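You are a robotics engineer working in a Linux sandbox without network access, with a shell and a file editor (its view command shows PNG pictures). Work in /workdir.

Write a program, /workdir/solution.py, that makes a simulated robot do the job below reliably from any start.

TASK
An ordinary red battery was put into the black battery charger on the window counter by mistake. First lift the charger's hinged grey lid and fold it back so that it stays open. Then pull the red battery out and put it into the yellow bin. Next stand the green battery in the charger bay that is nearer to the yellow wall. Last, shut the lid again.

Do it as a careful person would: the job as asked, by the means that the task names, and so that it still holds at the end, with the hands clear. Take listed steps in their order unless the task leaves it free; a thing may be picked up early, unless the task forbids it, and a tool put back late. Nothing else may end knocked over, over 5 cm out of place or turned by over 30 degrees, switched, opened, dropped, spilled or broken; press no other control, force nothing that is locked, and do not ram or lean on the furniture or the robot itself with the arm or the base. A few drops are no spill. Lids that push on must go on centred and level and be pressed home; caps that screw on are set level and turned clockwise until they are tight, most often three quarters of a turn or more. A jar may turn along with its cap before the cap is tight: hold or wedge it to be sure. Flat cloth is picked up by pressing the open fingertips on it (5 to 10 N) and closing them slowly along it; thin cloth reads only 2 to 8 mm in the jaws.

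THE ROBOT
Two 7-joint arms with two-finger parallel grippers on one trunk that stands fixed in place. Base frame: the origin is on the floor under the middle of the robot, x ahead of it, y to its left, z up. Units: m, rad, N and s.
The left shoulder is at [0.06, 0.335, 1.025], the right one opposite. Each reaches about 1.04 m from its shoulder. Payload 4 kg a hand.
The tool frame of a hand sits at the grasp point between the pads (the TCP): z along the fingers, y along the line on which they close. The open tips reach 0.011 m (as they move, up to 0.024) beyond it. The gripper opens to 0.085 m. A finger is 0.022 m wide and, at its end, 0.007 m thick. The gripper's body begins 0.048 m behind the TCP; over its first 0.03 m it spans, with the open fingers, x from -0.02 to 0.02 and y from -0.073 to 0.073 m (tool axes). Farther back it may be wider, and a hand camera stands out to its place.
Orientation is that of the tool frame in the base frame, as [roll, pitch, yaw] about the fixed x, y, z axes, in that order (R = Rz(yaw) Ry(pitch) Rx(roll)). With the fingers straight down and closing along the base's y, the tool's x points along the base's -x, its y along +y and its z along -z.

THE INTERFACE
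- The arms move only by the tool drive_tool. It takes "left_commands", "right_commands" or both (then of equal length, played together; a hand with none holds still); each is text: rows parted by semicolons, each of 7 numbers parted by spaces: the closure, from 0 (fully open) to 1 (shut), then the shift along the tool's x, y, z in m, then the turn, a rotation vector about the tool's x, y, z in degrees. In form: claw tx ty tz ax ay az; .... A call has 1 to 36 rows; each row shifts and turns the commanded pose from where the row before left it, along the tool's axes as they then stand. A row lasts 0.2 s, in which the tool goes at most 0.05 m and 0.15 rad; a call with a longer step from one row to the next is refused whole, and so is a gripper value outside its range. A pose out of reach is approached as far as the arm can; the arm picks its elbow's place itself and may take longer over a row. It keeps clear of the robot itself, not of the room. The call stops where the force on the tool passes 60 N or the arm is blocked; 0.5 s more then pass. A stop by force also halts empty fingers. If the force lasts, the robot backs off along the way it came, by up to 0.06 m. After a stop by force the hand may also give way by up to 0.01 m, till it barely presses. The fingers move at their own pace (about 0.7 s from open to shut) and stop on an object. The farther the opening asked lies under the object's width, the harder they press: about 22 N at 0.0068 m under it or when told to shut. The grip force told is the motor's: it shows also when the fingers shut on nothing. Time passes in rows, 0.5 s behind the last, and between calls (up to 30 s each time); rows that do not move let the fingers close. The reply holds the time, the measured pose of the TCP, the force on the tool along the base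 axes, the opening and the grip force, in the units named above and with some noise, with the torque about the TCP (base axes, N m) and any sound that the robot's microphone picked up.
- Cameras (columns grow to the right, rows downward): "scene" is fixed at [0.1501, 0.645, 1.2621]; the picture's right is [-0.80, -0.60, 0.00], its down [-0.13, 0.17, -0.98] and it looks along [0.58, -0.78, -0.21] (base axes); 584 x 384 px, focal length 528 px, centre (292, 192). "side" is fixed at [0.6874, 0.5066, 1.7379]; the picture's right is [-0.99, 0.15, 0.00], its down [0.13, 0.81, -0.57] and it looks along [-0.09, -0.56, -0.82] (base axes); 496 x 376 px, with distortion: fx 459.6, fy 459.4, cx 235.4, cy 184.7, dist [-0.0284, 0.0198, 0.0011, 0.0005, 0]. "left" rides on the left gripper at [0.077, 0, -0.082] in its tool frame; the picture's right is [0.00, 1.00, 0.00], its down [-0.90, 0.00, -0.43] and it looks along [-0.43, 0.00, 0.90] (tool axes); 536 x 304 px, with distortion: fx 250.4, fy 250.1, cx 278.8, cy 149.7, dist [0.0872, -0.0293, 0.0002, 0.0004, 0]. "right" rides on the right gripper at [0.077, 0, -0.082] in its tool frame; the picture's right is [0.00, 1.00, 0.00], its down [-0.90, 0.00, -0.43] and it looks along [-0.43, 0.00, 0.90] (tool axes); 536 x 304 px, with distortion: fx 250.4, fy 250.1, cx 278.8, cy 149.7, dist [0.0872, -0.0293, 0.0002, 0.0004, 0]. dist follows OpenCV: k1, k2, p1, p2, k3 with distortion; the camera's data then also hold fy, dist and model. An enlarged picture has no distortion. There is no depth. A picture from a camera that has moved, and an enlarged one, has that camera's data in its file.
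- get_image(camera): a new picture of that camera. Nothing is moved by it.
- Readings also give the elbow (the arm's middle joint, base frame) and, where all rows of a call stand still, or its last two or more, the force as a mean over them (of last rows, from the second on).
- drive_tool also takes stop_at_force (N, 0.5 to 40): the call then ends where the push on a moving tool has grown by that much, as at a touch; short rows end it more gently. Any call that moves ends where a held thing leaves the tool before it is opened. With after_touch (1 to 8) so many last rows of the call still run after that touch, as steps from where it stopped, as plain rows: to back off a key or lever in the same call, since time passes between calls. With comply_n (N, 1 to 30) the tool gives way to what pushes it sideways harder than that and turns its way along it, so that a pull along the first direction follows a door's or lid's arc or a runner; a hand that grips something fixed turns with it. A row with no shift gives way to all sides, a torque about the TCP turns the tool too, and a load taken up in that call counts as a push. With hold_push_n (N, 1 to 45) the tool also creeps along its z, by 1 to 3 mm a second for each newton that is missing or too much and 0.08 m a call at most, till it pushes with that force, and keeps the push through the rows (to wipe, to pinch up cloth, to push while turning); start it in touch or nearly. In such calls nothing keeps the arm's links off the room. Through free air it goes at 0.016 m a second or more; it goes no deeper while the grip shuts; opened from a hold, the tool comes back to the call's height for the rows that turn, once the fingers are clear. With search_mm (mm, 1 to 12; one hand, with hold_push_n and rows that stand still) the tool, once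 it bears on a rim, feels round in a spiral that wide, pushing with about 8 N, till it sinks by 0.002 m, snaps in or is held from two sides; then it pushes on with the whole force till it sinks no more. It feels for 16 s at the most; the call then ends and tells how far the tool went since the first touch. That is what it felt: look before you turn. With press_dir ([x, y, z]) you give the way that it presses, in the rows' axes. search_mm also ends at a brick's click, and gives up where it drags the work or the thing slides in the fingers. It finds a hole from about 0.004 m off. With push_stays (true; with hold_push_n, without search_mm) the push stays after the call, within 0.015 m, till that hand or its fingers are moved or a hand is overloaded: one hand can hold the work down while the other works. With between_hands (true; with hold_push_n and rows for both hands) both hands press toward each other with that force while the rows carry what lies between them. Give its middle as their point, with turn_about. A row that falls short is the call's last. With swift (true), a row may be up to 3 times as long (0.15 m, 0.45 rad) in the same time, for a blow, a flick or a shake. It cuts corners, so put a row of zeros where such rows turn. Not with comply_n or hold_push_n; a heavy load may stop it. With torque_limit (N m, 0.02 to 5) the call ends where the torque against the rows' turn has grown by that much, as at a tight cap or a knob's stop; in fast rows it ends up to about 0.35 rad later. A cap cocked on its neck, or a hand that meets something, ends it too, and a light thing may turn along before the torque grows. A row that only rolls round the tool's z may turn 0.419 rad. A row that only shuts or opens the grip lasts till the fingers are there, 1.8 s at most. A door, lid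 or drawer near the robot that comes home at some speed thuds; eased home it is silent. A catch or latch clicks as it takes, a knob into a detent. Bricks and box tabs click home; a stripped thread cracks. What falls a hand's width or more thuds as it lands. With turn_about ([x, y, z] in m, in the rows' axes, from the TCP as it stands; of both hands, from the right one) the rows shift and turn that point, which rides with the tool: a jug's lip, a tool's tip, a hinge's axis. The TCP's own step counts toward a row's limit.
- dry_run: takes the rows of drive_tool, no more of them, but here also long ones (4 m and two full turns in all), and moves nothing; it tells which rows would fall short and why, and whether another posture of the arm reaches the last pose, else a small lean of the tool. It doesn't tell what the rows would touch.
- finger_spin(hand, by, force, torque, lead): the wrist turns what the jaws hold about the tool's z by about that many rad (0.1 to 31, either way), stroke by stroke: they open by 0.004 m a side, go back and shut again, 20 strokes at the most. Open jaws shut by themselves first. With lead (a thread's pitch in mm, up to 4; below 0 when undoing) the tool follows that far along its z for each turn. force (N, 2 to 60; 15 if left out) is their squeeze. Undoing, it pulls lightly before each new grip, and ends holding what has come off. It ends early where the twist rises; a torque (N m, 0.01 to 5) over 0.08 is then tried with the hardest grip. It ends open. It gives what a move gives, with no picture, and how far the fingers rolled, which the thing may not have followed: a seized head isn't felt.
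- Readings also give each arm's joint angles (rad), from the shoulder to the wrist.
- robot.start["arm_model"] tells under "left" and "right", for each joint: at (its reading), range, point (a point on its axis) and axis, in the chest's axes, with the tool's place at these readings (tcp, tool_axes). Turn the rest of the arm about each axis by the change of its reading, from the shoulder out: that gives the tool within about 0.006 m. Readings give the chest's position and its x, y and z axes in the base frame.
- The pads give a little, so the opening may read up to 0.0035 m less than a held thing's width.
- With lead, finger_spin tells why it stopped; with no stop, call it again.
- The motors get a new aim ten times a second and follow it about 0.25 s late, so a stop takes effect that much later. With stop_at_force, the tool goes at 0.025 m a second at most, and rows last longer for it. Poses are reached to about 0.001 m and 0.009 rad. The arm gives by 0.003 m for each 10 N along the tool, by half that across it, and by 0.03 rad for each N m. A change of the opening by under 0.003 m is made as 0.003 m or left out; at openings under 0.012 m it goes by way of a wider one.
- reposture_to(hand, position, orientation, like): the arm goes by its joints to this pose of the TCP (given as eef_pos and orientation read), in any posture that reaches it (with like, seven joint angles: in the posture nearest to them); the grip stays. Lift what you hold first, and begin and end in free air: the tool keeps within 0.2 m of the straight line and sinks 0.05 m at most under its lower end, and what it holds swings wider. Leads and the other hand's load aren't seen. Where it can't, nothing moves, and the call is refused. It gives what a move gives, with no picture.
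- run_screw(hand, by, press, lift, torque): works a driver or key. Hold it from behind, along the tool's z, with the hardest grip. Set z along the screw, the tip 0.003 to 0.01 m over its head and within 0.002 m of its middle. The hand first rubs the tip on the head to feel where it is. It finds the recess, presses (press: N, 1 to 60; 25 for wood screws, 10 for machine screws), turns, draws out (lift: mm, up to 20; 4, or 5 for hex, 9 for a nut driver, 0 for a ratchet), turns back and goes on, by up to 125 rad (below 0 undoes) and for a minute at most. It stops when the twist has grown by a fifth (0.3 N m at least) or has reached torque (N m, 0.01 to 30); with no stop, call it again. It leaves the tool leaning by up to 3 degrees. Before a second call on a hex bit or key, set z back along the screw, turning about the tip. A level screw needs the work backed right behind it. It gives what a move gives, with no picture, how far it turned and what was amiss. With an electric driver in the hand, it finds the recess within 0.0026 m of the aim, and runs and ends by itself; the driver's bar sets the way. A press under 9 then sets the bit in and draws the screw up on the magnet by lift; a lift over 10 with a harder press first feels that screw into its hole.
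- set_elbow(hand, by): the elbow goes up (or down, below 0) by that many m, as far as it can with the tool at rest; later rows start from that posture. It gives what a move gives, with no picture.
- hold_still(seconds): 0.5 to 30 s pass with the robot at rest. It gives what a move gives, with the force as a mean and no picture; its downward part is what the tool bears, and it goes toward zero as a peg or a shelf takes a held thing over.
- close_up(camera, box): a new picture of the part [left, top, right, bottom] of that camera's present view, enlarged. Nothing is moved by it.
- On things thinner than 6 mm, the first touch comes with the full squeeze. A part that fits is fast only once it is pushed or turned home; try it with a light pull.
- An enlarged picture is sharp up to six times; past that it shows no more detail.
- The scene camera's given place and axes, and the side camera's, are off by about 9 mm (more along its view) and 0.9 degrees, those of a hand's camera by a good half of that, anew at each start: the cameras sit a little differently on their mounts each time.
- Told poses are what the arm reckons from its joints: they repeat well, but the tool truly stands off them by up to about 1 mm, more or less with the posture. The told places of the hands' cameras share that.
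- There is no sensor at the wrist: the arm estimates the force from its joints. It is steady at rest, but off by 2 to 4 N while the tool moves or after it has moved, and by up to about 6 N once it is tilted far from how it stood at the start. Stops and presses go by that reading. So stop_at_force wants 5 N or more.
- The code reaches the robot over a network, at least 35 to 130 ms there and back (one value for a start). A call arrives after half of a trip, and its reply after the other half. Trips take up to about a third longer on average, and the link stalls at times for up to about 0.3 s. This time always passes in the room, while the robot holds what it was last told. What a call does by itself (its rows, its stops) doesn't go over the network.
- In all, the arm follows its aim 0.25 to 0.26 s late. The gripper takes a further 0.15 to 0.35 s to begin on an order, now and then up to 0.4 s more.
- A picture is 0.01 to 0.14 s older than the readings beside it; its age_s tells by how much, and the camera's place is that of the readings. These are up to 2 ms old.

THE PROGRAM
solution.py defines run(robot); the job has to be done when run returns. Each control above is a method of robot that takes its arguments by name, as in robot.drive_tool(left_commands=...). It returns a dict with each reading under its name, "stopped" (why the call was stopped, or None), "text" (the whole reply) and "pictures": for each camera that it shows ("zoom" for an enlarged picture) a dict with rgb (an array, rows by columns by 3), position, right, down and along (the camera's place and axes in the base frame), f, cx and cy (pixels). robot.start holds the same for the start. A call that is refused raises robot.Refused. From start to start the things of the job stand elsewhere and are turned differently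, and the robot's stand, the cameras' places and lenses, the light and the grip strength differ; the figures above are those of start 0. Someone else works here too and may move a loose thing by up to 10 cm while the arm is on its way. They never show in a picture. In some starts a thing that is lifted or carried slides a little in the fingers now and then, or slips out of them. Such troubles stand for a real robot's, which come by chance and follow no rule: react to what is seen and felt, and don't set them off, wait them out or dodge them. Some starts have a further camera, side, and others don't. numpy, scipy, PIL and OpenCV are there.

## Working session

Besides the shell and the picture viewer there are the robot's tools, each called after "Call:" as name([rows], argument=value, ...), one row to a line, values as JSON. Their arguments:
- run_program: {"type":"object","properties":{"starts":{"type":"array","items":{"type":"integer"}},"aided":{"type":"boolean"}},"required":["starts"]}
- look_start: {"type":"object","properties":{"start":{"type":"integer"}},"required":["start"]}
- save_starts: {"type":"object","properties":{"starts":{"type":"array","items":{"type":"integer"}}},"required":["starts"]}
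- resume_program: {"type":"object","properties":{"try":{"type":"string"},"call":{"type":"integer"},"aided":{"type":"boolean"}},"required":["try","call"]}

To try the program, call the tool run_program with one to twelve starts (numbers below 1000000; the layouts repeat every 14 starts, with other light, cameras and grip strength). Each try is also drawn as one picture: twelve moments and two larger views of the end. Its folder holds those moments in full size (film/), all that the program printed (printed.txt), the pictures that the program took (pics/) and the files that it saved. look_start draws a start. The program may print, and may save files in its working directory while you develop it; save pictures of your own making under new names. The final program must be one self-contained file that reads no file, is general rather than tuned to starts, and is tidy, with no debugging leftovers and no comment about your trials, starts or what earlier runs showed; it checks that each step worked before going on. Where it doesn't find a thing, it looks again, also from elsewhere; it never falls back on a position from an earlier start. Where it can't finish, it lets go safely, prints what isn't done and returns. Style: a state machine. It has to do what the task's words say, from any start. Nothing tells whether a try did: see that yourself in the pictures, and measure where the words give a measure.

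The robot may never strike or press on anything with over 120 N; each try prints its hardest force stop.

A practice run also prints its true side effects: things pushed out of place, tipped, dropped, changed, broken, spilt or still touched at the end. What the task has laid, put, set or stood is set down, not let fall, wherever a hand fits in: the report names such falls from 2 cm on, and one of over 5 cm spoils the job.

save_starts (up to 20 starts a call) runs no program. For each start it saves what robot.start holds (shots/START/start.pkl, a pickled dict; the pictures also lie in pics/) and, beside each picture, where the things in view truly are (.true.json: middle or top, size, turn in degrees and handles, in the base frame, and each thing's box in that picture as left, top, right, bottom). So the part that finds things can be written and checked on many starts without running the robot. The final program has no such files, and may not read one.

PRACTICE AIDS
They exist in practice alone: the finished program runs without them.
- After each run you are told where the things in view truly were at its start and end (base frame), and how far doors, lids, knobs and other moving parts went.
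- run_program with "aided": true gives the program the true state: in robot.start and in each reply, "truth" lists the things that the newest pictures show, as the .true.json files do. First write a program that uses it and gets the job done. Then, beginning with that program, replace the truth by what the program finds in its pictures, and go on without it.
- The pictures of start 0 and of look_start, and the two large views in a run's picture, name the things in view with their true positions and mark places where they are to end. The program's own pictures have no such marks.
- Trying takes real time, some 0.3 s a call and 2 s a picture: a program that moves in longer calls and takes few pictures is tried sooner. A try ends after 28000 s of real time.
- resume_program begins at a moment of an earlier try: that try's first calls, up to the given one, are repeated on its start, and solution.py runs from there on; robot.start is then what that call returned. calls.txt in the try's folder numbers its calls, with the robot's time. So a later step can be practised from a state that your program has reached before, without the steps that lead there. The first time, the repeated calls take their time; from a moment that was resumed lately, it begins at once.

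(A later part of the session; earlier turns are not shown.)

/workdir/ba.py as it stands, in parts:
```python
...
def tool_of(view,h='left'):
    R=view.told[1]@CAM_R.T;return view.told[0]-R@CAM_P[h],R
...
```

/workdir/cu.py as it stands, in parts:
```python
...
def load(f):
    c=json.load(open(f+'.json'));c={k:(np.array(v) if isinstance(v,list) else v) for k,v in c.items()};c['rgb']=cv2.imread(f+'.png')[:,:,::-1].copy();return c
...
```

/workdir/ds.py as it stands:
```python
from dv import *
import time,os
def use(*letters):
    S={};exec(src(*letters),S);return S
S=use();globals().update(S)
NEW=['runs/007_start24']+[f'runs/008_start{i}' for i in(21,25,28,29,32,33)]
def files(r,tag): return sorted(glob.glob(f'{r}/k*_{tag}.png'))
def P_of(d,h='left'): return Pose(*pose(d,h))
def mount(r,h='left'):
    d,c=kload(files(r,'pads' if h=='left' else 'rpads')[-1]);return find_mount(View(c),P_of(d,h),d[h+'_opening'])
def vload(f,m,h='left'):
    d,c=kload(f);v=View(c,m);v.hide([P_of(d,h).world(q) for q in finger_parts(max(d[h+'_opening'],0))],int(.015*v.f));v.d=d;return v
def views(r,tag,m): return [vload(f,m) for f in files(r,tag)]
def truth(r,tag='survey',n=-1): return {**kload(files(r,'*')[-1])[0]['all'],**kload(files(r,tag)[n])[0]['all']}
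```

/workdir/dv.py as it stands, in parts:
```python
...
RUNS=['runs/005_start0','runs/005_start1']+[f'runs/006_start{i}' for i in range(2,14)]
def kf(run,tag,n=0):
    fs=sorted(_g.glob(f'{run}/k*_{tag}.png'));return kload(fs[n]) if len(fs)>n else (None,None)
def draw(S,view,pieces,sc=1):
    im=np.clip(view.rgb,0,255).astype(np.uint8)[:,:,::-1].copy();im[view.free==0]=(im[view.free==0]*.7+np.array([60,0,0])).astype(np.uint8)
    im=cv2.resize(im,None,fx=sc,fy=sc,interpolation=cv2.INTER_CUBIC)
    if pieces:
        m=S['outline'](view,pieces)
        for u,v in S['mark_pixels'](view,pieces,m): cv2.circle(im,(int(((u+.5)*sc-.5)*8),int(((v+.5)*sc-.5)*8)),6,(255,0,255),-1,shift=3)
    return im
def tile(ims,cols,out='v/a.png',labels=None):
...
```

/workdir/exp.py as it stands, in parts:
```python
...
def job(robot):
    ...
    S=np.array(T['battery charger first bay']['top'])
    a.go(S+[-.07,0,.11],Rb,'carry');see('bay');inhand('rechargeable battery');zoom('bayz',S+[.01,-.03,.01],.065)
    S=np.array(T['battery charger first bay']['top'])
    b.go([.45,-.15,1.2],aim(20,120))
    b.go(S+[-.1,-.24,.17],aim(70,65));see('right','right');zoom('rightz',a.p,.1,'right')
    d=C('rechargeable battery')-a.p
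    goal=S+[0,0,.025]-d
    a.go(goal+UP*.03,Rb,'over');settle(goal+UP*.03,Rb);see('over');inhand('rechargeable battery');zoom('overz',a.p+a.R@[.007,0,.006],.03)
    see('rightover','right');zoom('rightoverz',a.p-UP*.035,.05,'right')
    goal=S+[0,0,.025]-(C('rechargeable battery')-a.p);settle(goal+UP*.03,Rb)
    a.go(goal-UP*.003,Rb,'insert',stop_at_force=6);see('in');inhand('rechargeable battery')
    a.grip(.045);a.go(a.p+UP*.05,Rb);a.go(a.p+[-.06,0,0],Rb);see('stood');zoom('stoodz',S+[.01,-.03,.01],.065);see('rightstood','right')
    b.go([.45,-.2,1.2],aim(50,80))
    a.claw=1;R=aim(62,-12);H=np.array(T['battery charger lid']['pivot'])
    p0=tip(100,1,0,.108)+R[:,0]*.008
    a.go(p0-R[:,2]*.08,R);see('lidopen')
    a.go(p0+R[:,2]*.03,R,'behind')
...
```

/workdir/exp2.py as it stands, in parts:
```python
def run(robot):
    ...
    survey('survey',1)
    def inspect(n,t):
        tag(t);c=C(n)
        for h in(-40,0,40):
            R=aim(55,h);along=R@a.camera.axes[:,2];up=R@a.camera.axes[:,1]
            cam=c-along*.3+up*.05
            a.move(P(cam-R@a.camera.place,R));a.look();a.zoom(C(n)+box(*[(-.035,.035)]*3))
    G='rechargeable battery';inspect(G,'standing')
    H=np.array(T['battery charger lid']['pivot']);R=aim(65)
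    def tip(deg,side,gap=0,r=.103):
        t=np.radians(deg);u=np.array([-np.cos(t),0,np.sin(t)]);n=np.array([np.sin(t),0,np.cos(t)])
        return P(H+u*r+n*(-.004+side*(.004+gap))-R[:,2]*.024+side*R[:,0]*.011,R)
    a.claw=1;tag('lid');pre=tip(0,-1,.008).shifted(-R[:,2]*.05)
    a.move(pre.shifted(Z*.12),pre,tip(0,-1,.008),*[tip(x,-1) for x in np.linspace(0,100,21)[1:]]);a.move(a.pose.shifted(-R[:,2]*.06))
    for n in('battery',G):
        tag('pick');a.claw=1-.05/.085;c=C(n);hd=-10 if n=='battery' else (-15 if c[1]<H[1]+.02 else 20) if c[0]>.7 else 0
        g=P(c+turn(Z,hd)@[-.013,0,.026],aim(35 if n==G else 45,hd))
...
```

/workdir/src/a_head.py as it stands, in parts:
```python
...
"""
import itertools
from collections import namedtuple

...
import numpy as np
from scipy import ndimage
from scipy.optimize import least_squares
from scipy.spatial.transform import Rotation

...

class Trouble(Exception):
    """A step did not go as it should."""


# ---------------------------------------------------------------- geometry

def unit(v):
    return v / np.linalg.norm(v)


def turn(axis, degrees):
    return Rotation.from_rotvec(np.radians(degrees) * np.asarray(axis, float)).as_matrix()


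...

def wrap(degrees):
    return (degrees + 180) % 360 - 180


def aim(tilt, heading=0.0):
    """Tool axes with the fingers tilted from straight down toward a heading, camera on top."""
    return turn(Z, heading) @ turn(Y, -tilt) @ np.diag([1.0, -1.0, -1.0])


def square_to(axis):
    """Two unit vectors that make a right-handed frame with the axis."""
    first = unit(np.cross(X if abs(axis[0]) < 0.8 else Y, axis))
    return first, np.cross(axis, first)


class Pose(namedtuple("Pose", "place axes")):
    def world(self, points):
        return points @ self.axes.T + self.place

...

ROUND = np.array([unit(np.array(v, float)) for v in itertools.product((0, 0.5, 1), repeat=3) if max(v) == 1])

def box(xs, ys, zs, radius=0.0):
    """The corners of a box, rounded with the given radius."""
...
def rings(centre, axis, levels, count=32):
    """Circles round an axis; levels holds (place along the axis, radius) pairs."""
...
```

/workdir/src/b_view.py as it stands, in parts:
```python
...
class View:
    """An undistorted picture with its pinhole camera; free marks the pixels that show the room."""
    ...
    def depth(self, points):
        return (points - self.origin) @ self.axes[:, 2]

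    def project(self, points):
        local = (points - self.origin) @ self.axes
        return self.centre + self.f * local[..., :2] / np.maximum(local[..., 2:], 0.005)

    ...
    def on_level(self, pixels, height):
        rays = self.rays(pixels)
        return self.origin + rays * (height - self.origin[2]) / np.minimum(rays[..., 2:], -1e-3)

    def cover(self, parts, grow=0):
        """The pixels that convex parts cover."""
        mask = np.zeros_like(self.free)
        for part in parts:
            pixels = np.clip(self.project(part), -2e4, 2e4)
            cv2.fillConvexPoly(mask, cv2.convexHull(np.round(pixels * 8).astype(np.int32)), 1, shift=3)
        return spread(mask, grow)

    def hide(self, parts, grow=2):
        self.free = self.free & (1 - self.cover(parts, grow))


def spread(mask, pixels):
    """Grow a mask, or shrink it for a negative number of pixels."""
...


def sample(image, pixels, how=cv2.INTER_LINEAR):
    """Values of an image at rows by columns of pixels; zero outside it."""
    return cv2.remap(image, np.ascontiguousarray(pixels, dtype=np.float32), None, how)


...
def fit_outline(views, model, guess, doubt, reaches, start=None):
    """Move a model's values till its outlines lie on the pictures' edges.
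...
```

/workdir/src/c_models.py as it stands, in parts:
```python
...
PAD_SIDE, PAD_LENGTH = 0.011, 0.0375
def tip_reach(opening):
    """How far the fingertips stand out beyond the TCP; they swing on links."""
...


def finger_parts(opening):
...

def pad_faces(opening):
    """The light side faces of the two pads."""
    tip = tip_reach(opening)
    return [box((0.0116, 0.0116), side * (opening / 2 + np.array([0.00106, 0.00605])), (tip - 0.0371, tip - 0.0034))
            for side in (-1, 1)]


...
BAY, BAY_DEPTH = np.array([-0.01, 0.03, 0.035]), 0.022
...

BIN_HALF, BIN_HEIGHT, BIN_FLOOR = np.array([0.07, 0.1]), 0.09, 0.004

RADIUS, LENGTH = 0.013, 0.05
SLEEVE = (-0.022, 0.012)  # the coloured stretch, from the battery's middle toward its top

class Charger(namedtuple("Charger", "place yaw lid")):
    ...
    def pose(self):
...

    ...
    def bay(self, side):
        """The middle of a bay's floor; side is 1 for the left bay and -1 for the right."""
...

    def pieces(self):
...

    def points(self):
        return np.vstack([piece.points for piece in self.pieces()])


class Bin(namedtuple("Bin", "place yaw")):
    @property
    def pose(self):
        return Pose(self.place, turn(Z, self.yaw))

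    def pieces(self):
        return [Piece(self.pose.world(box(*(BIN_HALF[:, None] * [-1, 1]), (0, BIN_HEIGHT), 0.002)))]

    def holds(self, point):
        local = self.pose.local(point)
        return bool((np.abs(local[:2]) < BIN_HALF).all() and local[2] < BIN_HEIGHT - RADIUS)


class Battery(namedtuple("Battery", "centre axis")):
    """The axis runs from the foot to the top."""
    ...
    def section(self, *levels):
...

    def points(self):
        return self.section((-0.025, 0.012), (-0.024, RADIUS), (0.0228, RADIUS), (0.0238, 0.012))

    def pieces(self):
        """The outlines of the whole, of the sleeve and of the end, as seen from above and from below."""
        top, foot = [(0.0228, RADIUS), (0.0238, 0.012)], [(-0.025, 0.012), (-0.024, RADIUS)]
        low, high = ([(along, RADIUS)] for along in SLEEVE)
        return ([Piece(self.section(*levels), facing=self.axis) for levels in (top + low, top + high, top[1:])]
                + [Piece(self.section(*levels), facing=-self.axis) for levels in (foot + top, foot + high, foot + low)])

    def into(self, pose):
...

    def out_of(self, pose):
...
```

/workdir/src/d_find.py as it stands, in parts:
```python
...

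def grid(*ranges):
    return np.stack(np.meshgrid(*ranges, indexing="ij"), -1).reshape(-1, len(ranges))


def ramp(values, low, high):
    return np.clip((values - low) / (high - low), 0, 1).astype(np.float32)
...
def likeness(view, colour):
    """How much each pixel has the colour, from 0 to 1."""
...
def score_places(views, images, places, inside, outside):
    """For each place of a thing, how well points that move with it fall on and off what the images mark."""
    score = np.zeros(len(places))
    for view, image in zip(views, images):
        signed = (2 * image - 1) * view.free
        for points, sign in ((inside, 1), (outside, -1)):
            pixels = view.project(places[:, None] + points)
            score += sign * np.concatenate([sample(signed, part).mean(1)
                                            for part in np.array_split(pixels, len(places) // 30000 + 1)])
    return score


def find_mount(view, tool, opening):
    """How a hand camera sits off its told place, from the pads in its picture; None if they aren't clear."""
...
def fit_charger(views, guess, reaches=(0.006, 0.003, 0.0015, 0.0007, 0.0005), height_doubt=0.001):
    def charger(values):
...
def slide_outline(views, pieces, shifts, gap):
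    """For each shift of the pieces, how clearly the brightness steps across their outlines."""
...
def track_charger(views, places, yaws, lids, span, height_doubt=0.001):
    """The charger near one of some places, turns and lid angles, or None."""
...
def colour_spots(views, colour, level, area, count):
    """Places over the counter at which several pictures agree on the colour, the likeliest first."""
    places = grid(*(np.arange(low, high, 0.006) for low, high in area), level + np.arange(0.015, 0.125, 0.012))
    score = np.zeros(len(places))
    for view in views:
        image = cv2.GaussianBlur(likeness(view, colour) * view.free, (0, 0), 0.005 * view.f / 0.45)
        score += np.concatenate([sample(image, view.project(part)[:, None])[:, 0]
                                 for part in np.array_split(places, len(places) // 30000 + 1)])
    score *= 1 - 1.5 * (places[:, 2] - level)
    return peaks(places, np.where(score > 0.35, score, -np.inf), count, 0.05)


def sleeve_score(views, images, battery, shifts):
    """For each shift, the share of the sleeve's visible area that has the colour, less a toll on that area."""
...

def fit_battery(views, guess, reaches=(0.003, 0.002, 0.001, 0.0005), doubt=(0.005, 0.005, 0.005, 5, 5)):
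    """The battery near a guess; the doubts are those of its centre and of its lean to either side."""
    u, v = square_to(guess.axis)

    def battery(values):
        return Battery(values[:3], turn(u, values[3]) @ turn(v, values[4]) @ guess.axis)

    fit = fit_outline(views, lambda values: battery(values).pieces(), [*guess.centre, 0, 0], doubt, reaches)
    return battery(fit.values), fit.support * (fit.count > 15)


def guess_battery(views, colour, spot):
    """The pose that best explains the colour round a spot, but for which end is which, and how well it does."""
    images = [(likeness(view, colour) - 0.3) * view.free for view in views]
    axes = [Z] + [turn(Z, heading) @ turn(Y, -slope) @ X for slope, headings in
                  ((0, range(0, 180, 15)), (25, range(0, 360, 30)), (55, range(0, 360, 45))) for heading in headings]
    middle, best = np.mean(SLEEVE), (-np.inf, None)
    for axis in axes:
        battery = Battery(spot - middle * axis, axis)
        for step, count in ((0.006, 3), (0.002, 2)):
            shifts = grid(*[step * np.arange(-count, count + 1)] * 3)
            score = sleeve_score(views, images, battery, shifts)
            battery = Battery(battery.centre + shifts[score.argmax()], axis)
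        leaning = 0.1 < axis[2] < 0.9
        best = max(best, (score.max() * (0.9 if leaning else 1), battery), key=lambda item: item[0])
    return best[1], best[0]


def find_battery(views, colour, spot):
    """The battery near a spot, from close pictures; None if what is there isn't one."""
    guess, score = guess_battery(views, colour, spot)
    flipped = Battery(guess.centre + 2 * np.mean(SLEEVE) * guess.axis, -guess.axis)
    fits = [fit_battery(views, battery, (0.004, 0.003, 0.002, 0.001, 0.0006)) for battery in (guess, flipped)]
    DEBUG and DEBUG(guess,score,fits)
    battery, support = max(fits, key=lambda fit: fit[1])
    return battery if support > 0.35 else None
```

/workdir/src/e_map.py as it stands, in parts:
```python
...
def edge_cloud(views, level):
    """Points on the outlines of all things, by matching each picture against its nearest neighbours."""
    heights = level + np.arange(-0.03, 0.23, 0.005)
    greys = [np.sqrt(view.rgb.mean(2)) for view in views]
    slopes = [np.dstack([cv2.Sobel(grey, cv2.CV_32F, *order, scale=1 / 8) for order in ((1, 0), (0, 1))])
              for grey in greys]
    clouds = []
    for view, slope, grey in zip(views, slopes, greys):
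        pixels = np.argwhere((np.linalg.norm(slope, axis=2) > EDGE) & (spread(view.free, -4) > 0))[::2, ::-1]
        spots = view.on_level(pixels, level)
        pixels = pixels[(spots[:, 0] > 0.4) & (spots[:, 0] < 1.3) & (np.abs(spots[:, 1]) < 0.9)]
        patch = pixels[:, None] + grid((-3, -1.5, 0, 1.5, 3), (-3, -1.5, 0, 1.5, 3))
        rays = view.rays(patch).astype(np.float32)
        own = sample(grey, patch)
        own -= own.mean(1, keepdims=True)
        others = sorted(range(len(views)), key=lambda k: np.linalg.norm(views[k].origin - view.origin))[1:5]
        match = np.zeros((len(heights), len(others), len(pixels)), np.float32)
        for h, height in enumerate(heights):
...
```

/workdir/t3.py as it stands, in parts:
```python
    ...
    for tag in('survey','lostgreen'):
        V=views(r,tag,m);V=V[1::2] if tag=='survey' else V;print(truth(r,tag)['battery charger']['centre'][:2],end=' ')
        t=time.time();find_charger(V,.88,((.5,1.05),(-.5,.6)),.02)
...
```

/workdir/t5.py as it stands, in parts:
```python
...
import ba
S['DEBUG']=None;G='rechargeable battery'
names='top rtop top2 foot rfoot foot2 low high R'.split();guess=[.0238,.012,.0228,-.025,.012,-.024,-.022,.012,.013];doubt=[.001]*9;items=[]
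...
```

```bash
cd /workdir && python - <<'E'
s=open('src/b_view.py').read()
s=s.replace('''    return cv2.remap(image, np.ascontiguousarray(pixels, dtype=np.float32), None, how)
''','''    pixels = np.ascontiguousarray(pixels, dtype=np.float32)
    return np.concatenate([cv2.remap(image, pixels[row:row + 30000], None, how)
                           for row in range(0, len(pixels), 30000)])
''')
open('src/b_view.py','w').write(s)
s=open('src/d_find.py').read()
s=s.replace('''            pixels = view.project(places[:, None] + points)
            score += sign * np.concatenate([sample(signed, part).mean(1)
                                            for part in np.array_split(pixels, len(places) // 30000 + 1)])
''','''            score += sign * sample(signed, view.project(places[:, None] + points)).mean(1)
''').replace('''        score += np.concatenate([sample(image, view.project(part)[:, None])[:, 0]
                                 for part in np.array_split(places, len(places) // 30000 + 1)])
''','''        score += sample(image, view.project(places[:, None]))[:, 0]
''')
open('src/d_find.py','w').write(s)
s=open('src/c_models.py').read()
s=s.replace("SLEEVE = (-0.022, 0.012) ","SLEEVE = (-0.0212, 0.0104) ")
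s=s.replace("top, foot = [(0.0228, RADIUS), (0.0238, 0.012)], [(-0.025, 0.012), (-0.024, RADIUS)]\n        low, high = ([(along, RADIUS)] for along in SLEEVE)","top, foot = [(0.0208, 0.0132), (0.0229, 0.0124)], [(-0.0248, 0.0126), (-0.023, 0.0132)]\n        low, high = ([(along, 0.0132)] for along in SLEEVE)")
s=s.replace("self.section((-0.025, 0.012), (-0.024, RADIUS), (0.0228, RADIUS), (0.0238, 0.012))","self.section((-LENGTH / 2, RADIUS), (0, RADIUS), (LENGTH / 2, RADIUS))")
s=s.replace("np.array([0.07, 0.1]), 0.09","np.array([0.069, 0.099]), 0.09").replace("(0, BIN_HEIGHT), 0.002)","(0, BIN_HEIGHT))")
open('src/c_models.py','w').write(s)
s=open('src/e_map.py').read()
s=s.replace('''        pixels = np.argwhere((np.linalg.norm(slope, axis=2) > EDGE) & (spread(view.free, -4) > 0))[::2, ::-1]
''','''        steep = np.int16(100 * slope)
        ridges = cv2.Canny(steep[..., 0].copy(), steep[..., 1].copy(), 100 * EDGE, 150 * EDGE, L2gradient=True)
        pixels = np.argwhere(ridges * spread(view.free, -4))[::2, ::-1]
''')
open('src/e_map.py','w').write(s)
E
python t6.py
```

```text
16.019261121749878 [1996, 1900, 2317, 2507, 2477, 2673, 2438, 2571, 1970, 2112]
14.893113374710083 [2035, 2004, 2188, 2361, 2234, 2403, 2592, 2092, 1994, 2015]
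15.614805698394775 [1613, 1510, 2084, 2356, 2497, 2736, 2535, 2076, 1564, 1607]
14.758026361465454 [1934, 2109, 2204, 2344, 2326, 2439, 2248, 2294, 1906, 1881]
```

View /workdir/v/a.png

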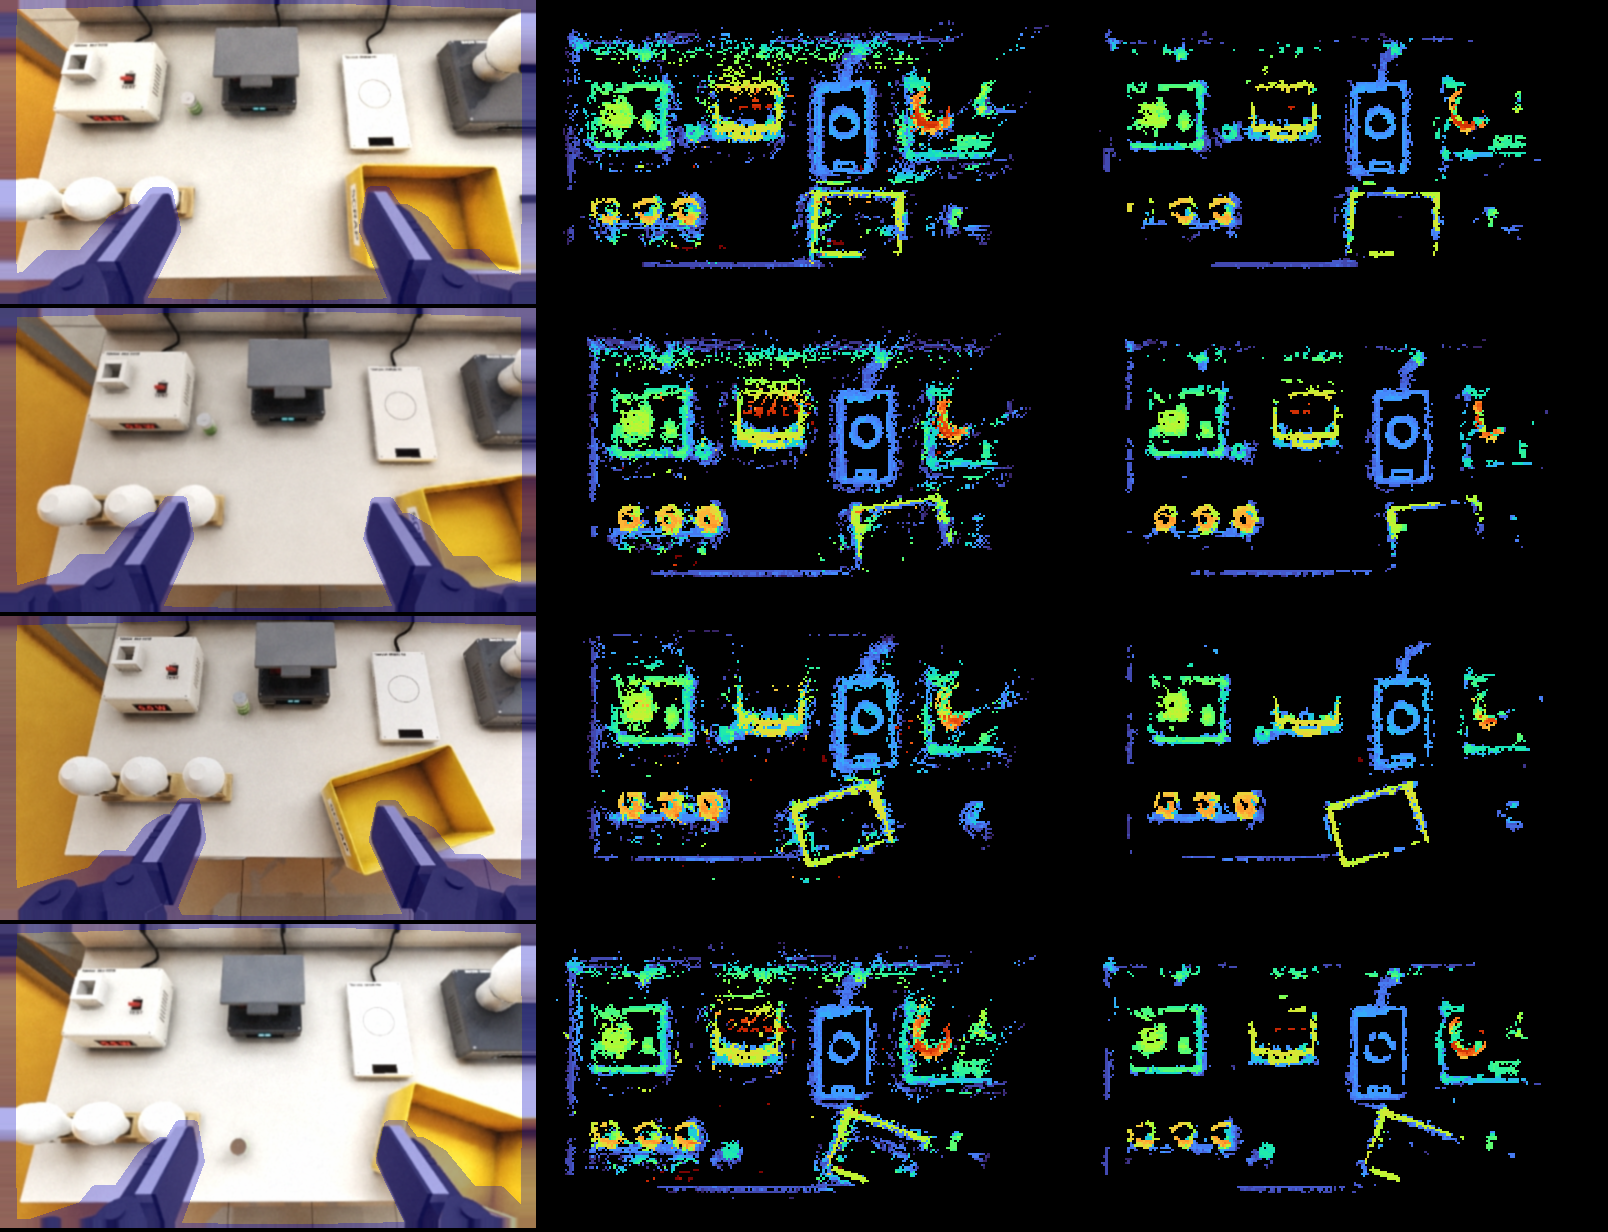

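```bash
cd /workdir
cat > src/e_map.py <<'E'


# ---------------------------------------------------------------- what stands in the way

def edge_points(view, others, level):
    """Points on the outlines of all things in a picture, by matching it against other pictures."""
    heights = level + np.arange(-0.03, 0.23, 0.005)
    grey = np.sqrt(view.rgb.mean(2))
    slopes = [np.int16(cv2.Sobel(grey, cv2.CV_32F, *order, scale=12.5)) for order in ((1, 0), (0, 1))]
    pixels = np.argwhere(cv2.Canny(*slopes, 5, 7.5, L2gradient=True) * spread(view.free, -4))[::2, ::-1]
    pixels = pixels[np.abs(view.on_level(pixels, level)[:, :2] - (0.85, 0.0)).max(1) < 0.8]
    if not len(pixels):
        return np.zeros((0, 3))
    patches = pixels[:, None] + grid(*[np.linspace(-3, 3, 5)] * 2)
    own = sample(grey, patches)
    own -= own.mean(1, keepdims=True)
    rays = view.rays(patches)
    match = np.zeros((len(others), len(heights), len(pixels)))
    for scores, other in zip(match, others):
        other_grey = np.sqrt(other.rgb.mean(2))
        u, v, w = np.float32(np.moveaxis(rays / rays[..., 2:] @ other.axes, -1, 0)).copy()
        x, y, z = ((view.origin - other.origin) @ other.axes).tolist()
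        for score, drop in zip(scores, (heights - view.origin[2]).tolist()):
            scale = other.f / np.maximum(z + drop * w, 0.01)
            there = np.dstack([(x + drop * u) * scale + float(other.centre[0]),
                               (y + drop * v) * scale + float(other.centre[1])])
            theirs = sample(other_grey, there)
            theirs -= theirs.mean(1, keepdims=True)
            seen = sample(other.free, there[:, ::4], cv2.INTER_NEAREST).all(1)
            score[:] = seen * 2 * (own * theirs).sum(1) / ((own ** 2).sum(1) + (theirs ** 2).sum(1) + 0.1)
    match = np.sort(match, 0)[1:].mean(0)
    best = match.argmax(0)
    rival = np.where(np.abs(heights[:, None] - heights[best]) > 0.03, match, 0).max(0)
    sure = (match.max(0) > np.maximum(0.7, rival + 0.1)) & (best > 0) & (best < len(heights) - 1)
    return view.on_level(pixels[sure], heights[best[sure], None])


def point_cloud(views, level):
    """The outline points that at least three pictures agree on."""
    clouds = [edge_points(view, sorted(views, key=lambda other: np.linalg.norm(other.origin - view.origin))[1:5], level)
              for view in views]
    points = np.vstack(clouds)
    votes = sum(np.isfinite(cKDTree(cloud).query(points, distance_upper_bound=0.007)[0]) for cloud in clouds)
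    return points[votes >= 3]


def near_footprint(points, part, margin):
    """Which points lie over a convex part's footprint or within a margin of it."""
    sides = ConvexHull(part[:, :2]).equations
    return (points[:, :2] @ sides[:, :2].T + sides[:, 2]).max(1) < margin


class Room:
    """A height map of the counter, from outline points and from the solids that are known."""
    CELL, CORNER, SHAPE = 0.004, np.array([0.2, -0.9]), (260, 450)
    MARGINS = np.array([0, 1, 2, 3, 4, 6, 8])

    def __init__(self, level, points, solids):
        self.level = level
        heights = np.zeros(self.SHAPE, np.float32)
        points = points[points[:, 2] > level + 0.009]
        np.maximum.at(heights, self.cells(points), points[:, 2] + 0.003)
        heights = cv2.morphologyEx(heights, cv2.MORPH_CLOSE, cv2.getStructuringElement(cv2.MORPH_ELLIPSE, (7, 7)))
        for solid in solids:
            footprint = cv2.convexHull(np.int32(self.cells(solid)[::-1]).T.copy())
            heights = np.maximum(heights, cv2.fillConvexPoly(np.zeros_like(heights), footprint, solid[:, 2].max()))
        self.heights = np.dstack([spread(heights, margin) for margin in self.MARGINS])

    def cells(self, points):
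        cells = np.clip(np.floor((points[:, :2] - self.CORNER) / self.CELL), 0, np.array(self.SHAPE) - 1)
        return tuple(cells.astype(int).T)

    def gap(self, points):
        """How near points come to anything that stands on the counter, up to 0.036 m."""
        above = np.maximum((points[:, 2:] - self.heights[self.cells(points)]).min(0), 0)
        return min(np.hypot(above, self.MARGINS * self.CELL).min(), 0.036)

    def risk(self, points):
        """The cost of a hand at these points: nothing in the open, without limit in touch."""
        gap = self.gap(points)
        if gap < 0.005 or points[:, 2].min() < self.level + 0.002:
            return np.inf
        return 0.04 / gap - 0.04 / 0.036

    def in_sight(self, eye, target):
        distances = np.arange(0.03, np.linalg.norm(eye - target), 0.004)[:, None]
        return self.gap(target + distances * unit(eye - target)) > 0.01


# ---------------------------------------------------------------- ways to hold a battery (tool frame)

GRIP_POINT = np.array([0.0, 0.0, 0.019])
OPEN_ACROSS, OPEN_ENDWISE = 0.05, 0.074


def hold_across(tilt):
    """The battery by its middle; it stands upright when the fingers are tilted so."""
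    return Battery(GRIP_POINT, Z @ aim(tilt))


def hold_high(tilt):
    """The same by its upper half, which leaves the lower one free for a bay."""
    axis = Z @ aim(tilt)
    lowest = np.array([-PAD_SIDE, 0, tip_reach(2 * RADIUS)])
    return Battery(GRIP_POINT + axis * ((lowest - GRIP_POINT) @ axis + LENGTH / 2 - BAY_DEPTH - 0.004), axis)


HIGH_HOLDS = [(abs(tilt - 45) / 20, hold_high(tilt)) for tilt in range(35, 66, 5)]
OTHER_HOLDS = ([(1.0, hold_across(tilt)) for tilt in range(-180, 180, 15)]
               + [(1.5, Battery(GRIP_POINT, side * Y)) for side in (-1, 1)])


def opening_for(hold):
    return OPEN_ENDWISE if abs(hold.axis[1]) > 0.7 else OPEN_ACROSS


def poses_for(hold, battery, step=10):
    """Tool poses all round a battery at which the hand has it in the given hold."""
    aligned = np.column_stack([*square_to(battery.axis), battery.axis]) @ np.array([*square_to(hold.axis), hold.axis])
    turned = (turn(battery.axis, spin) @ aligned for spin in range(0, 360, step))
    return [Pose(battery.centre - axes @ hold.centre, axes) for axes in turned]
E
python - <<'E'
s=open('/workdir/src/a_head.py').read()
s=s.replace("from scipy import ndimage\nfrom scipy.optimize import least_squares\n","from scipy.spatial import ConvexHull, cKDTree\n").replace("import itertools\nfrom collections import namedtuple","import functools\nimport itertools\nfrom collections import Counter, namedtuple")
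s=s.replace('''class Trouble(Exception):
    """A step did not go as it should."""
''','''class Trouble(Exception):
    """A step did not go as it should."""


def check(condition, complaint):
    if not condition:
        raise Trouble(complaint)
''')
s=s.replace('''def wrap(degrees):''','''def distance(a, b):
    return float(np.linalg.norm(a - b))


def wrap(degrees):''')
s=s.replace('''ROUND = np''','''def grid(*ranges):
    return np.stack(np.meshgrid(*ranges, indexing="ij"), -1).reshape(-1, len(ranges))


ROUND = np''')
open('/workdir/src/a_head.py','w').write(s)
s=open('/workdir/src/c_models.py').read()
s=s.replace('''def pad_faces''','''BODY_PARTS = [box((-0.02, 0.02), (-0.04, 0.04), (-0.08, -0.048)),
              box((-0.055, -0.03), (-0.022, 0.022), (-0.117, -0.08)),
              box((0.03, 0.094), (-0.015, 0.015), (-0.115, -0.08)),
              box((0.0, 0.08), (-0.05, 0.05), (-0.158, -0.137))]
WRIST_RINGS = rings(np.zeros(3), Z, [(z, 0.038 if z > -0.13 else 0.047) for z in np.arange(-0.08, -0.36, -0.008)])


@functools.lru_cache(maxsize=None)
def hand_points(opening):
    """Points all over the hand and the wrist."""
    shares = np.linspace(0, 1, 15)[:, None, None, None]
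    points = np.vstack([(part[:, None] * shares + part * (1 - shares)).reshape(-1, 3)
                        for part in finger_parts(opening) + BODY_PARTS])
    pads = np.vstack([part for part in finger_parts(opening)[::5]])
    return np.vstack([pads, points[np.unique(np.round(points / 0.007), axis=0, return_index=True)[1]], WRIST_RINGS])


def pad_faces''')
s=s.replace('''    def points(self):
        return np.vstack([piece.points for piece in self.pieces()])
''','''    def points(self):
        return np.vstack([piece.points for piece in self.pieces()])

    def collars(self):
        return [self.pose.world(BAY * [1, side, 1] + box((-0.019, 0.019), (-0.019, 0.019), (0, BAY_DEPTH)))
                for side in (-1, 1)]

    def bay_at(self, point):
        """The side of the bay that a point lies in or just over, else None."""
        return next((side for side in (-1, 1) if distance(point[:2], self.bay(side)[:2]) < 0.016), None)
''')
s=s.replace('''    def holds(self''','''    def walls(self):
        (x, y), heights = BIN_HALF, (0, BIN_HEIGHT)
        return [self.pose.world(side * box(xs, ys, heights) * [1, 1, side]) for side in (-1, 1)
                for xs, ys in (((x - 0.002, x), (-y, y)), ((-x, x), (y - 0.002, y)))]

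    def holds(self''')
open('/workdir/src/c_models.py','w').write(s)
s=open('/workdir/src/d_find.py').read()
s=s.replace('''def grid(*ranges):
    return np.stack(np.meshgrid(*ranges, indexing="ij"), -1).reshape(-1, len(ranges))


''','')
a=s.index("def fit_battery");b=s.index("def guess_battery")
s=s[:a]+'''def fit_battery(views, guess, reaches=(0.003, 0.002, 0.001, 0.0005), doubt=(0.005, 0.005, 0.005, 5, 5),
                hinge=None, parts=slice(None)):
    """The battery near a guess, and its support.

    The doubts are those of its centre, of its lean about the hinge and of its lean across that.
    """
    hinge = square_to(guess.axis)[0] if hinge is None else hinge

    def battery(values):
        return Battery(values[:3], turn(hinge, values[3]) @ turn(np.cross(guess.axis, hinge), values[4]) @ guess.axis)

    fit = fit_outline(views, lambda values: battery(values).pieces()[parts], [*guess.centre, 0, 0], doubt, reaches)
    return battery(fit.values), fit.support * (fit.count > 15)


'''+s[b:]
a=s.index("def find_battery")
s=s[:a]+'''def at_rest(battery, level):
    """The battery set exactly upright or level, and onto the counter, where it is nearly so."""
    if abs(battery.axis[2]) > 0.985:
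        axis, height = Z * np.sign(battery.axis[2]), level + LENGTH / 2
    elif abs(battery.axis[2]) < 0.13:
        axis, height = unit(battery.axis * [1, 1, 0]), level + RADIUS
    else:
        return battery
    return Battery(np.array([*battery.centre[:2], height]) if battery.centre[2] < height + 0.004 else battery.centre, axis)


def find_battery(views, colour, spot, level):
    """The battery near a spot, from close pictures; None if what is there isn't one."""
    around = spot + box(*[(-0.02, 0.02)] * 3)
    shown = [(likeness(view, colour) * view.cover([around]) * view.free).sum() * (view.depth(spot) / view.f) ** 2
             for view in views]
    views = [view for view, area in zip(views, shown) if area > max(0.3 * max(shown), 0.00005)]
    if len(views) < 2:
        return None
    guess = guess_battery(views, colour, spot)
    flipped = Battery(guess.centre + 2 * np.mean(SLEEVE) * guess.axis, -guess.axis)
    fits = [fit_battery(views, battery, (0.004, 0.003, 0.002, 0.001, 0.0006)) for battery in (guess, flipped)]
    battery, support = max(fits, key=lambda fit: fit[1])
    return at_rest(battery, level) if support > 0.45 else None


def find_seated(views, colour, charger, side):
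    """The battery of this colour if it stands upright on the floor of that bay, else None."""
    seated = Battery(charger.bay(side) + Z * LENGTH / 2, Z)
    band = seated.section((0.003, RADIUS), (0.007, RADIUS))
    shares = [sample(likeness(view, colour), view.project(band[None])[:, (band - seated.centre)[:, :2]
                     @ unit((view.origin - seated.centre)[:2]) > RADIUS / 3]).mean() for view in views]
    battery, support = fit_battery(views, seated, doubt=(0.002, 0.002, 0.003, 0.5, 0.5), parts=slice(1, 3))
    found = max(shares) > 0.15 and support > 0.5 and distance(battery.centre, seated.centre) < 0.005
    return Battery(np.array([*battery.centre[:2], seated.centre[2]]), Z) if found else None


def find_held(front, side, tool, hold, colour):
    """How a battery really lies in the fingers, from the hand's own picture and one from the side."""
    image = (likeness(side, colour) - 0.3) * side.free
    shifts = grid(np.arange(-0.016, 0.0161, 0.001), [0.0], np.arange(-0.016, 0.0161, 0.001)) @ tool.axes.T
    hinge, guesses = tool.axes[:, 1], []
    for lean in range(-42, 43, 3):
        battery = Battery(GRIP_POINT + turn(Y, lean) @ (hold.centre - GRIP_POINT), turn(Y, lean) @ hold.axis).out_of(tool)
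        score = (sleeve_score([side], [image], battery, shifts)
                 + 0.3 * slide_outline([front], battery.pieces()[2:3], shifts, 0.0008))
        guesses.append((score.max(), Battery(battery.centre + shifts[score.argmax()], battery.axis)))
    guesses.sort(key=lambda guess: -guess[0])
    fits = [fit_battery([front, side], guess, (0.002, 0.001, 0.0007, 0.0004), (0.003, 0.003, 0.003, 5, 0.3), hinge)
            for guess in [hold.out_of(tool)] + [guess for _, guess in guesses[:3]]]
    battery, support = max(fits, key=lambda fit: fit[1])
    return battery.into(tool), support
'''
s=s.replace("    return best[1], best[0]\n","    return best[1]\n").replace(", but for which end is which, and how well it does.",", but for which end is which.")
open('/workdir/src/d_find.py','w').write(s)
E
cat > t7.py <<'E'
from ds import *
import ba
M=pickle.load(open('m1.pkl','rb'));G='rechargeable battery';ims=[]
def V(r,tag,w,h='left',m=None,n=0):
    d,c=kf(r,tag,n);v=View(c,M[r] if m is None else m);v.tool=Pose(*ba.tool_of(v,h));v.hide([v.tool.world(q) for q in finger_parts(w)],int(.012*v.f));v.T={**kf(r,'red')[0]['all'],**d['all']};return v
def CT(v): return Charger(np.array(v.T['battery charger']['centre'])-[0,0,.044],v.T['battery charger']['yaw']+90,v.T['battery charger lid']['now'])
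rng=np.random.default_rng(0)
for r in RUNS:
    if r[-2:] in('10','t0'): continue
    out=[]
    for tags in([('lidfar',0),('lidnear',0)],[('lidnear',0)],[('opened',0),('red',.05)],[('bay',.026)],[('over',.026)],[('stood',.045)],[('shut',0)]):
        W=[V(r,*t) for t in tags];c=CT(W[-1])
        if tags[0][1]==.026: W[0].hide([Battery(np.array(W[0].T[G]['centre']),Z).points()],6)
        f=track_charger(W,[c.place+rng.uniform(-.012,.012,3)*[1,1,0]],[c.yaw],[c.lid],(.02,.02))
        out.append('None' if f is None else ' '.join(f'{x:4.1f}' for x in [*(f.place-c.place)[:2]*1000,f.lid-c.lid]))
    print(r[-2:],' |'.join(out),end=' ')
    v=V(r,'redz',.05);s=V(r,'stoodz',.045);print([find_seated([x],col,CT(x),side) is not None for x in(v,s) for col in('red','green') for side in(1,-1)].__repr__().replace('False','-').replace('True','T').replace(', ',''),end=' ')
    d,c=kf(r,'rightover');v=View(c);mr=find_mount(v,Pose(*ba.tool_of(v,'right')),.0853)
    if mr is None: print('nomount');continue
    F=V(r,'overz',.0256);Sd=V(r,'rightoverz',.085,'right',mr);Sd.hide([F.tool.world(q) for q in finger_parts(.0256)],4)
    h,sup=find_held(F,Sd,F.tool,hold_high(45),'green');b=h.out_of(F.tool)
    print(((b.centre-F.T[G]['centre'])*1000).round(1),np.degrees(b.axis[:2]).round(1),F.T[G]['tilt'],round(sup,2))
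    if len(ims)<6: ims+=[draw(S,F,b.pieces()),draw(S,Sd,b.pieces())]
tile(ims,2)
E
python t7.py
```

```text
t1  0.8  0.2 -0.2 | 0.8  0.1 -0.3 | 0.3  0.6 -0.2 | 0.3  1.3  0.2 | 0.1  0.6 -0.2 | 0.7  0.8 -0.1 | 0.7  0.2  0.0 [T-----T-] [1.4 0.4 1.3] [-1.5 -0.1] 0 0.94
t2  0.5 -0.1 -0.1 | 0.4 -0.2 -0.0 | 0.3  0.5 -0.1 | 0.1  0.1 -0.4 | 0.1 -0.1 -0.4 |-0.0  0.4  0.0 | 0.0 -0.3 -0.2 [T-----T-] [ 1.1 -0.2 -1.4] [0.2 0.2] 0 0.95
t3  0.9  0.3  0.1 | 0.7  0.2  0.2 | 0.6  0.7 -0.1 | 0.8  0.5  0.1 | 0.8  0.8 -0.4 | 0.6  0.6 -0.8 | 0.3  0.2 -0.0 [T-----T-] [ 0.7  0.2 -1.1] [ 1.  -0.1] 0 0.95
t4  0.5  0.4 -0.1 | 0.3  0.4  0.0 |-0.1  0.3  0.3 | 0.0  0.4  0.4 |-0.1  0.3 -0.2 | 0.1  0.6 -0.6 | 0.4  0.4 -0.2 [T-----T-] [0.9 0.6 0.1] [-1.3  0.1] 0 0.93
t5  0.2 -0.1 -0.2 |-0.0 -0.0 -0.1 | 0.2  0.3 -0.3 | 0.2  0.2 -0.4 | 0.1  0.3 -0.6 | 0.4  0.2 -0.7 |-0.1 -0.3 -0.0 [T-----T-] [ 0.6  0.3 -1.3] [ 1.  -0.4] 0 0.95
t6 -0.1  0.6 -0.3 |-0.2  0.7 -0.3 |-0.2  0.1 -0.0 |-0.5  0.3  0.1 |-0.8  0.1 -0.3 |-0.5 -0.1 -0.6 |-0.2 -0.0 -0.1 [T-----T-] [ 0.6 -0.3 -0.4] [-3.3  0.5] 0 0.88
t7  0.4  0.3 -0.4 |-0.0  0.4 -0.1 | 0.5  0.4 -0.3 | 0.1 -0.3 -0.6 | 0.1  0.3 -0.5 | 0.6  0.3 -2.8 | 0.5  0.1 -0.1 [T-----T-] [ 0.3 -0.1  0.1] [-0.2 -0.1] 0 0.99
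t8  0.5  0.2 -0.2 | 0.4  0.2 -0.2 | 0.3 -0.1 -2.2 | 0.2 -0.0 -0.1 | 0.0 -0.0 -0.2 | 0.2  0.1 -0.5 | 0.1 -0.2 -0.0 [T-----T-] [-0.8  0.  -0.7] [ 4.1 -1. ] 0 0.79
t9  0.2  0.4 -0.4 |-0.1  0.5 -0.3 | 0.2  0.9 -0.4 | 0.1 -1.8 -0.7 | 0.5 -0.1 -1.0 | 0.4 -0.1 -1.1 | 0.7 -0.8 -0.1 [T-----T-] [-0.2 -0.3  0.3] [ 1.9 -0. ] 0 0.81
11  0.6  0.2 -0.3 | 0.4  0.1 -0.2 | 0.6  0.1 -0.4 | 0.7  0.1 -0.3 | 0.1  0.3 -0.2 | 1.1  0.1 -2.3 | 0.1 -0.0 -0.0 [T-----T-] [-1.   0.3 -0.5] [ 4.2 -0.9] 0 0.75
12  0.6  0.3 -0.2 | 0.3  0.1 -0.2 | 0.7  0.2 -0.3 | 0.4  0.5 -0.5 | 0.0  0.3 -0.1 | 1.0  0.3 -2.6 |-0.2  0.0 -0.2 [T-----T-] [0.7 0.3 0.7] [-0.8 -0.1] 1 0.78
13  0.5  1.1 -0.2 | 0.2  1.3  0.0 | 0.7  1.0 -0.7 | 1.1  0.7 -1.6 | 0.6  1.4 -0.6 | 1.1  1.1 -3.4 | 0.2  0.9 -0.5 [T-----T-] [ 0.5  1.7 -1.7] [ 2.1 -0.1] 0 0.87
```

```bash
cd /workdir && python - <<'E'
s=open('t7.py').read()
a=s.index("    out=[]");b=s.index("    d,c=kf(r,'rightover')")
s=s[:a]+s[b:]
s=s.replace("    h,sup=find_held","""    Fo=V(r,'over',.0256);Fo.hide([Battery(np.array(F.T[G]['centre']),Z).points()],6);So=V(r,'rightover',.085,'right',mr);So.hide([F.tool.world(q) for q in finger_parts(.0256)+BODY_PARTS]+[Battery(np.array(F.T[G]['centre']),Z).points()],4)
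    cl,_=fit_charger([Fo],CT(F));cr,sr=fit_charger([So,Sd],cl,height_doubt=.003);print(r[-2:],((cl.place-cr.place)*1000).round(1),round(sr,2),end=' ')
    b0,s0=fit_battery([Sd],Battery(np.array(F.T[G]['centre']),Z),doubt=(.003,.003,.003,5,.3),hinge=F.tool.axes[:,1]);print('side only',np.degrees(b0.axis[:2]).round(1),round(s0,2),end=' ')
    Sd.origin=Sd.origin+cl.place-cr.place
    h,sup=find_held""").replace("if len(ims)<6:","if r[-2:] in('t6','t8','11'):")
open('t8.py','w').write(s)
E
python t8.py
```

```text
t1 [-1.7 -1.3 -0.1] 0.69 side only [ 1.  -0.2] 0.87 [0.9 0.5 0.1] [ 0.6 -0.4] 0 0.92
t2 [-1.4 -1.9 -1. ] 0.64 side only [ 1.2 -0.2] 0.79 [ 0.9 -0.1 -1. ] [0.4 0.2] 0 0.95
t3 [-1.1 -1.9 -0.5] 0.65 side only [ 0.6 -0.1] 0.88 [ 0.6  0.3 -0.5] [ 1.1 -0.2] 0 0.94
t4 [-1.9 -0.5  0.3] 0.7 side only [ 0.4 -0.1] 0.94 [ 0.1  0.8 -0.4] [ 1.7 -0.3] 0 0.89
t5 [-1.  -1.9 -0.1] 0.69 side only [ 0.9 -0.2] 0.88 [ 0.6  0.5 -0.2] [ 1.1 -0.5] 0 0.91
t6 [-3.1 -1.6 -1.4] 0.65 side only [ 0.9 -0.2] 0.92 [-0.4 -0.1 -0.4] [-0.2 -0.1] 0 0.97
t7 [-1.3 -1.   0.7] 0.71 side only [-0.6  0.1] 0.94 [-0.2  0.  -0.2] [ 1.4 -0.3] 0 0.84
t8 [-0.5 -3.9  0.2] 0.7 side only [ 0.3 -0.1] 0.9 [ 0.  -0.2 -0.3] [ 0.8 -0.4] 0 0.87
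t9 [ 1.4 -1.1  2.8] 0.69 side only [ 1.2 -0.2] 0.96 [ 0.7 -0.2  0.9] [-1.1  0.5] 0 0.97
11 [ 1.9 -1.5  1.1] 0.73 side only [ 1.  -0.2] 0.98 [ 0.4  0.1 -0.4] [-0.1 -0.3] 0 0.99
12 [-1.2 -3.4  1.6] 0.65 side only [ 0.1 -0. ] 0.98 [0.7 0.3 0.8] [-0.8 -0.1] 1 0.76
13 [-0.3 -1.3 -1.1] 0.7 side only [ 0.8 -0.2] 0.88 [ 0.7  1.7 -1.3] [1.2 0. ] 0 0.88
```

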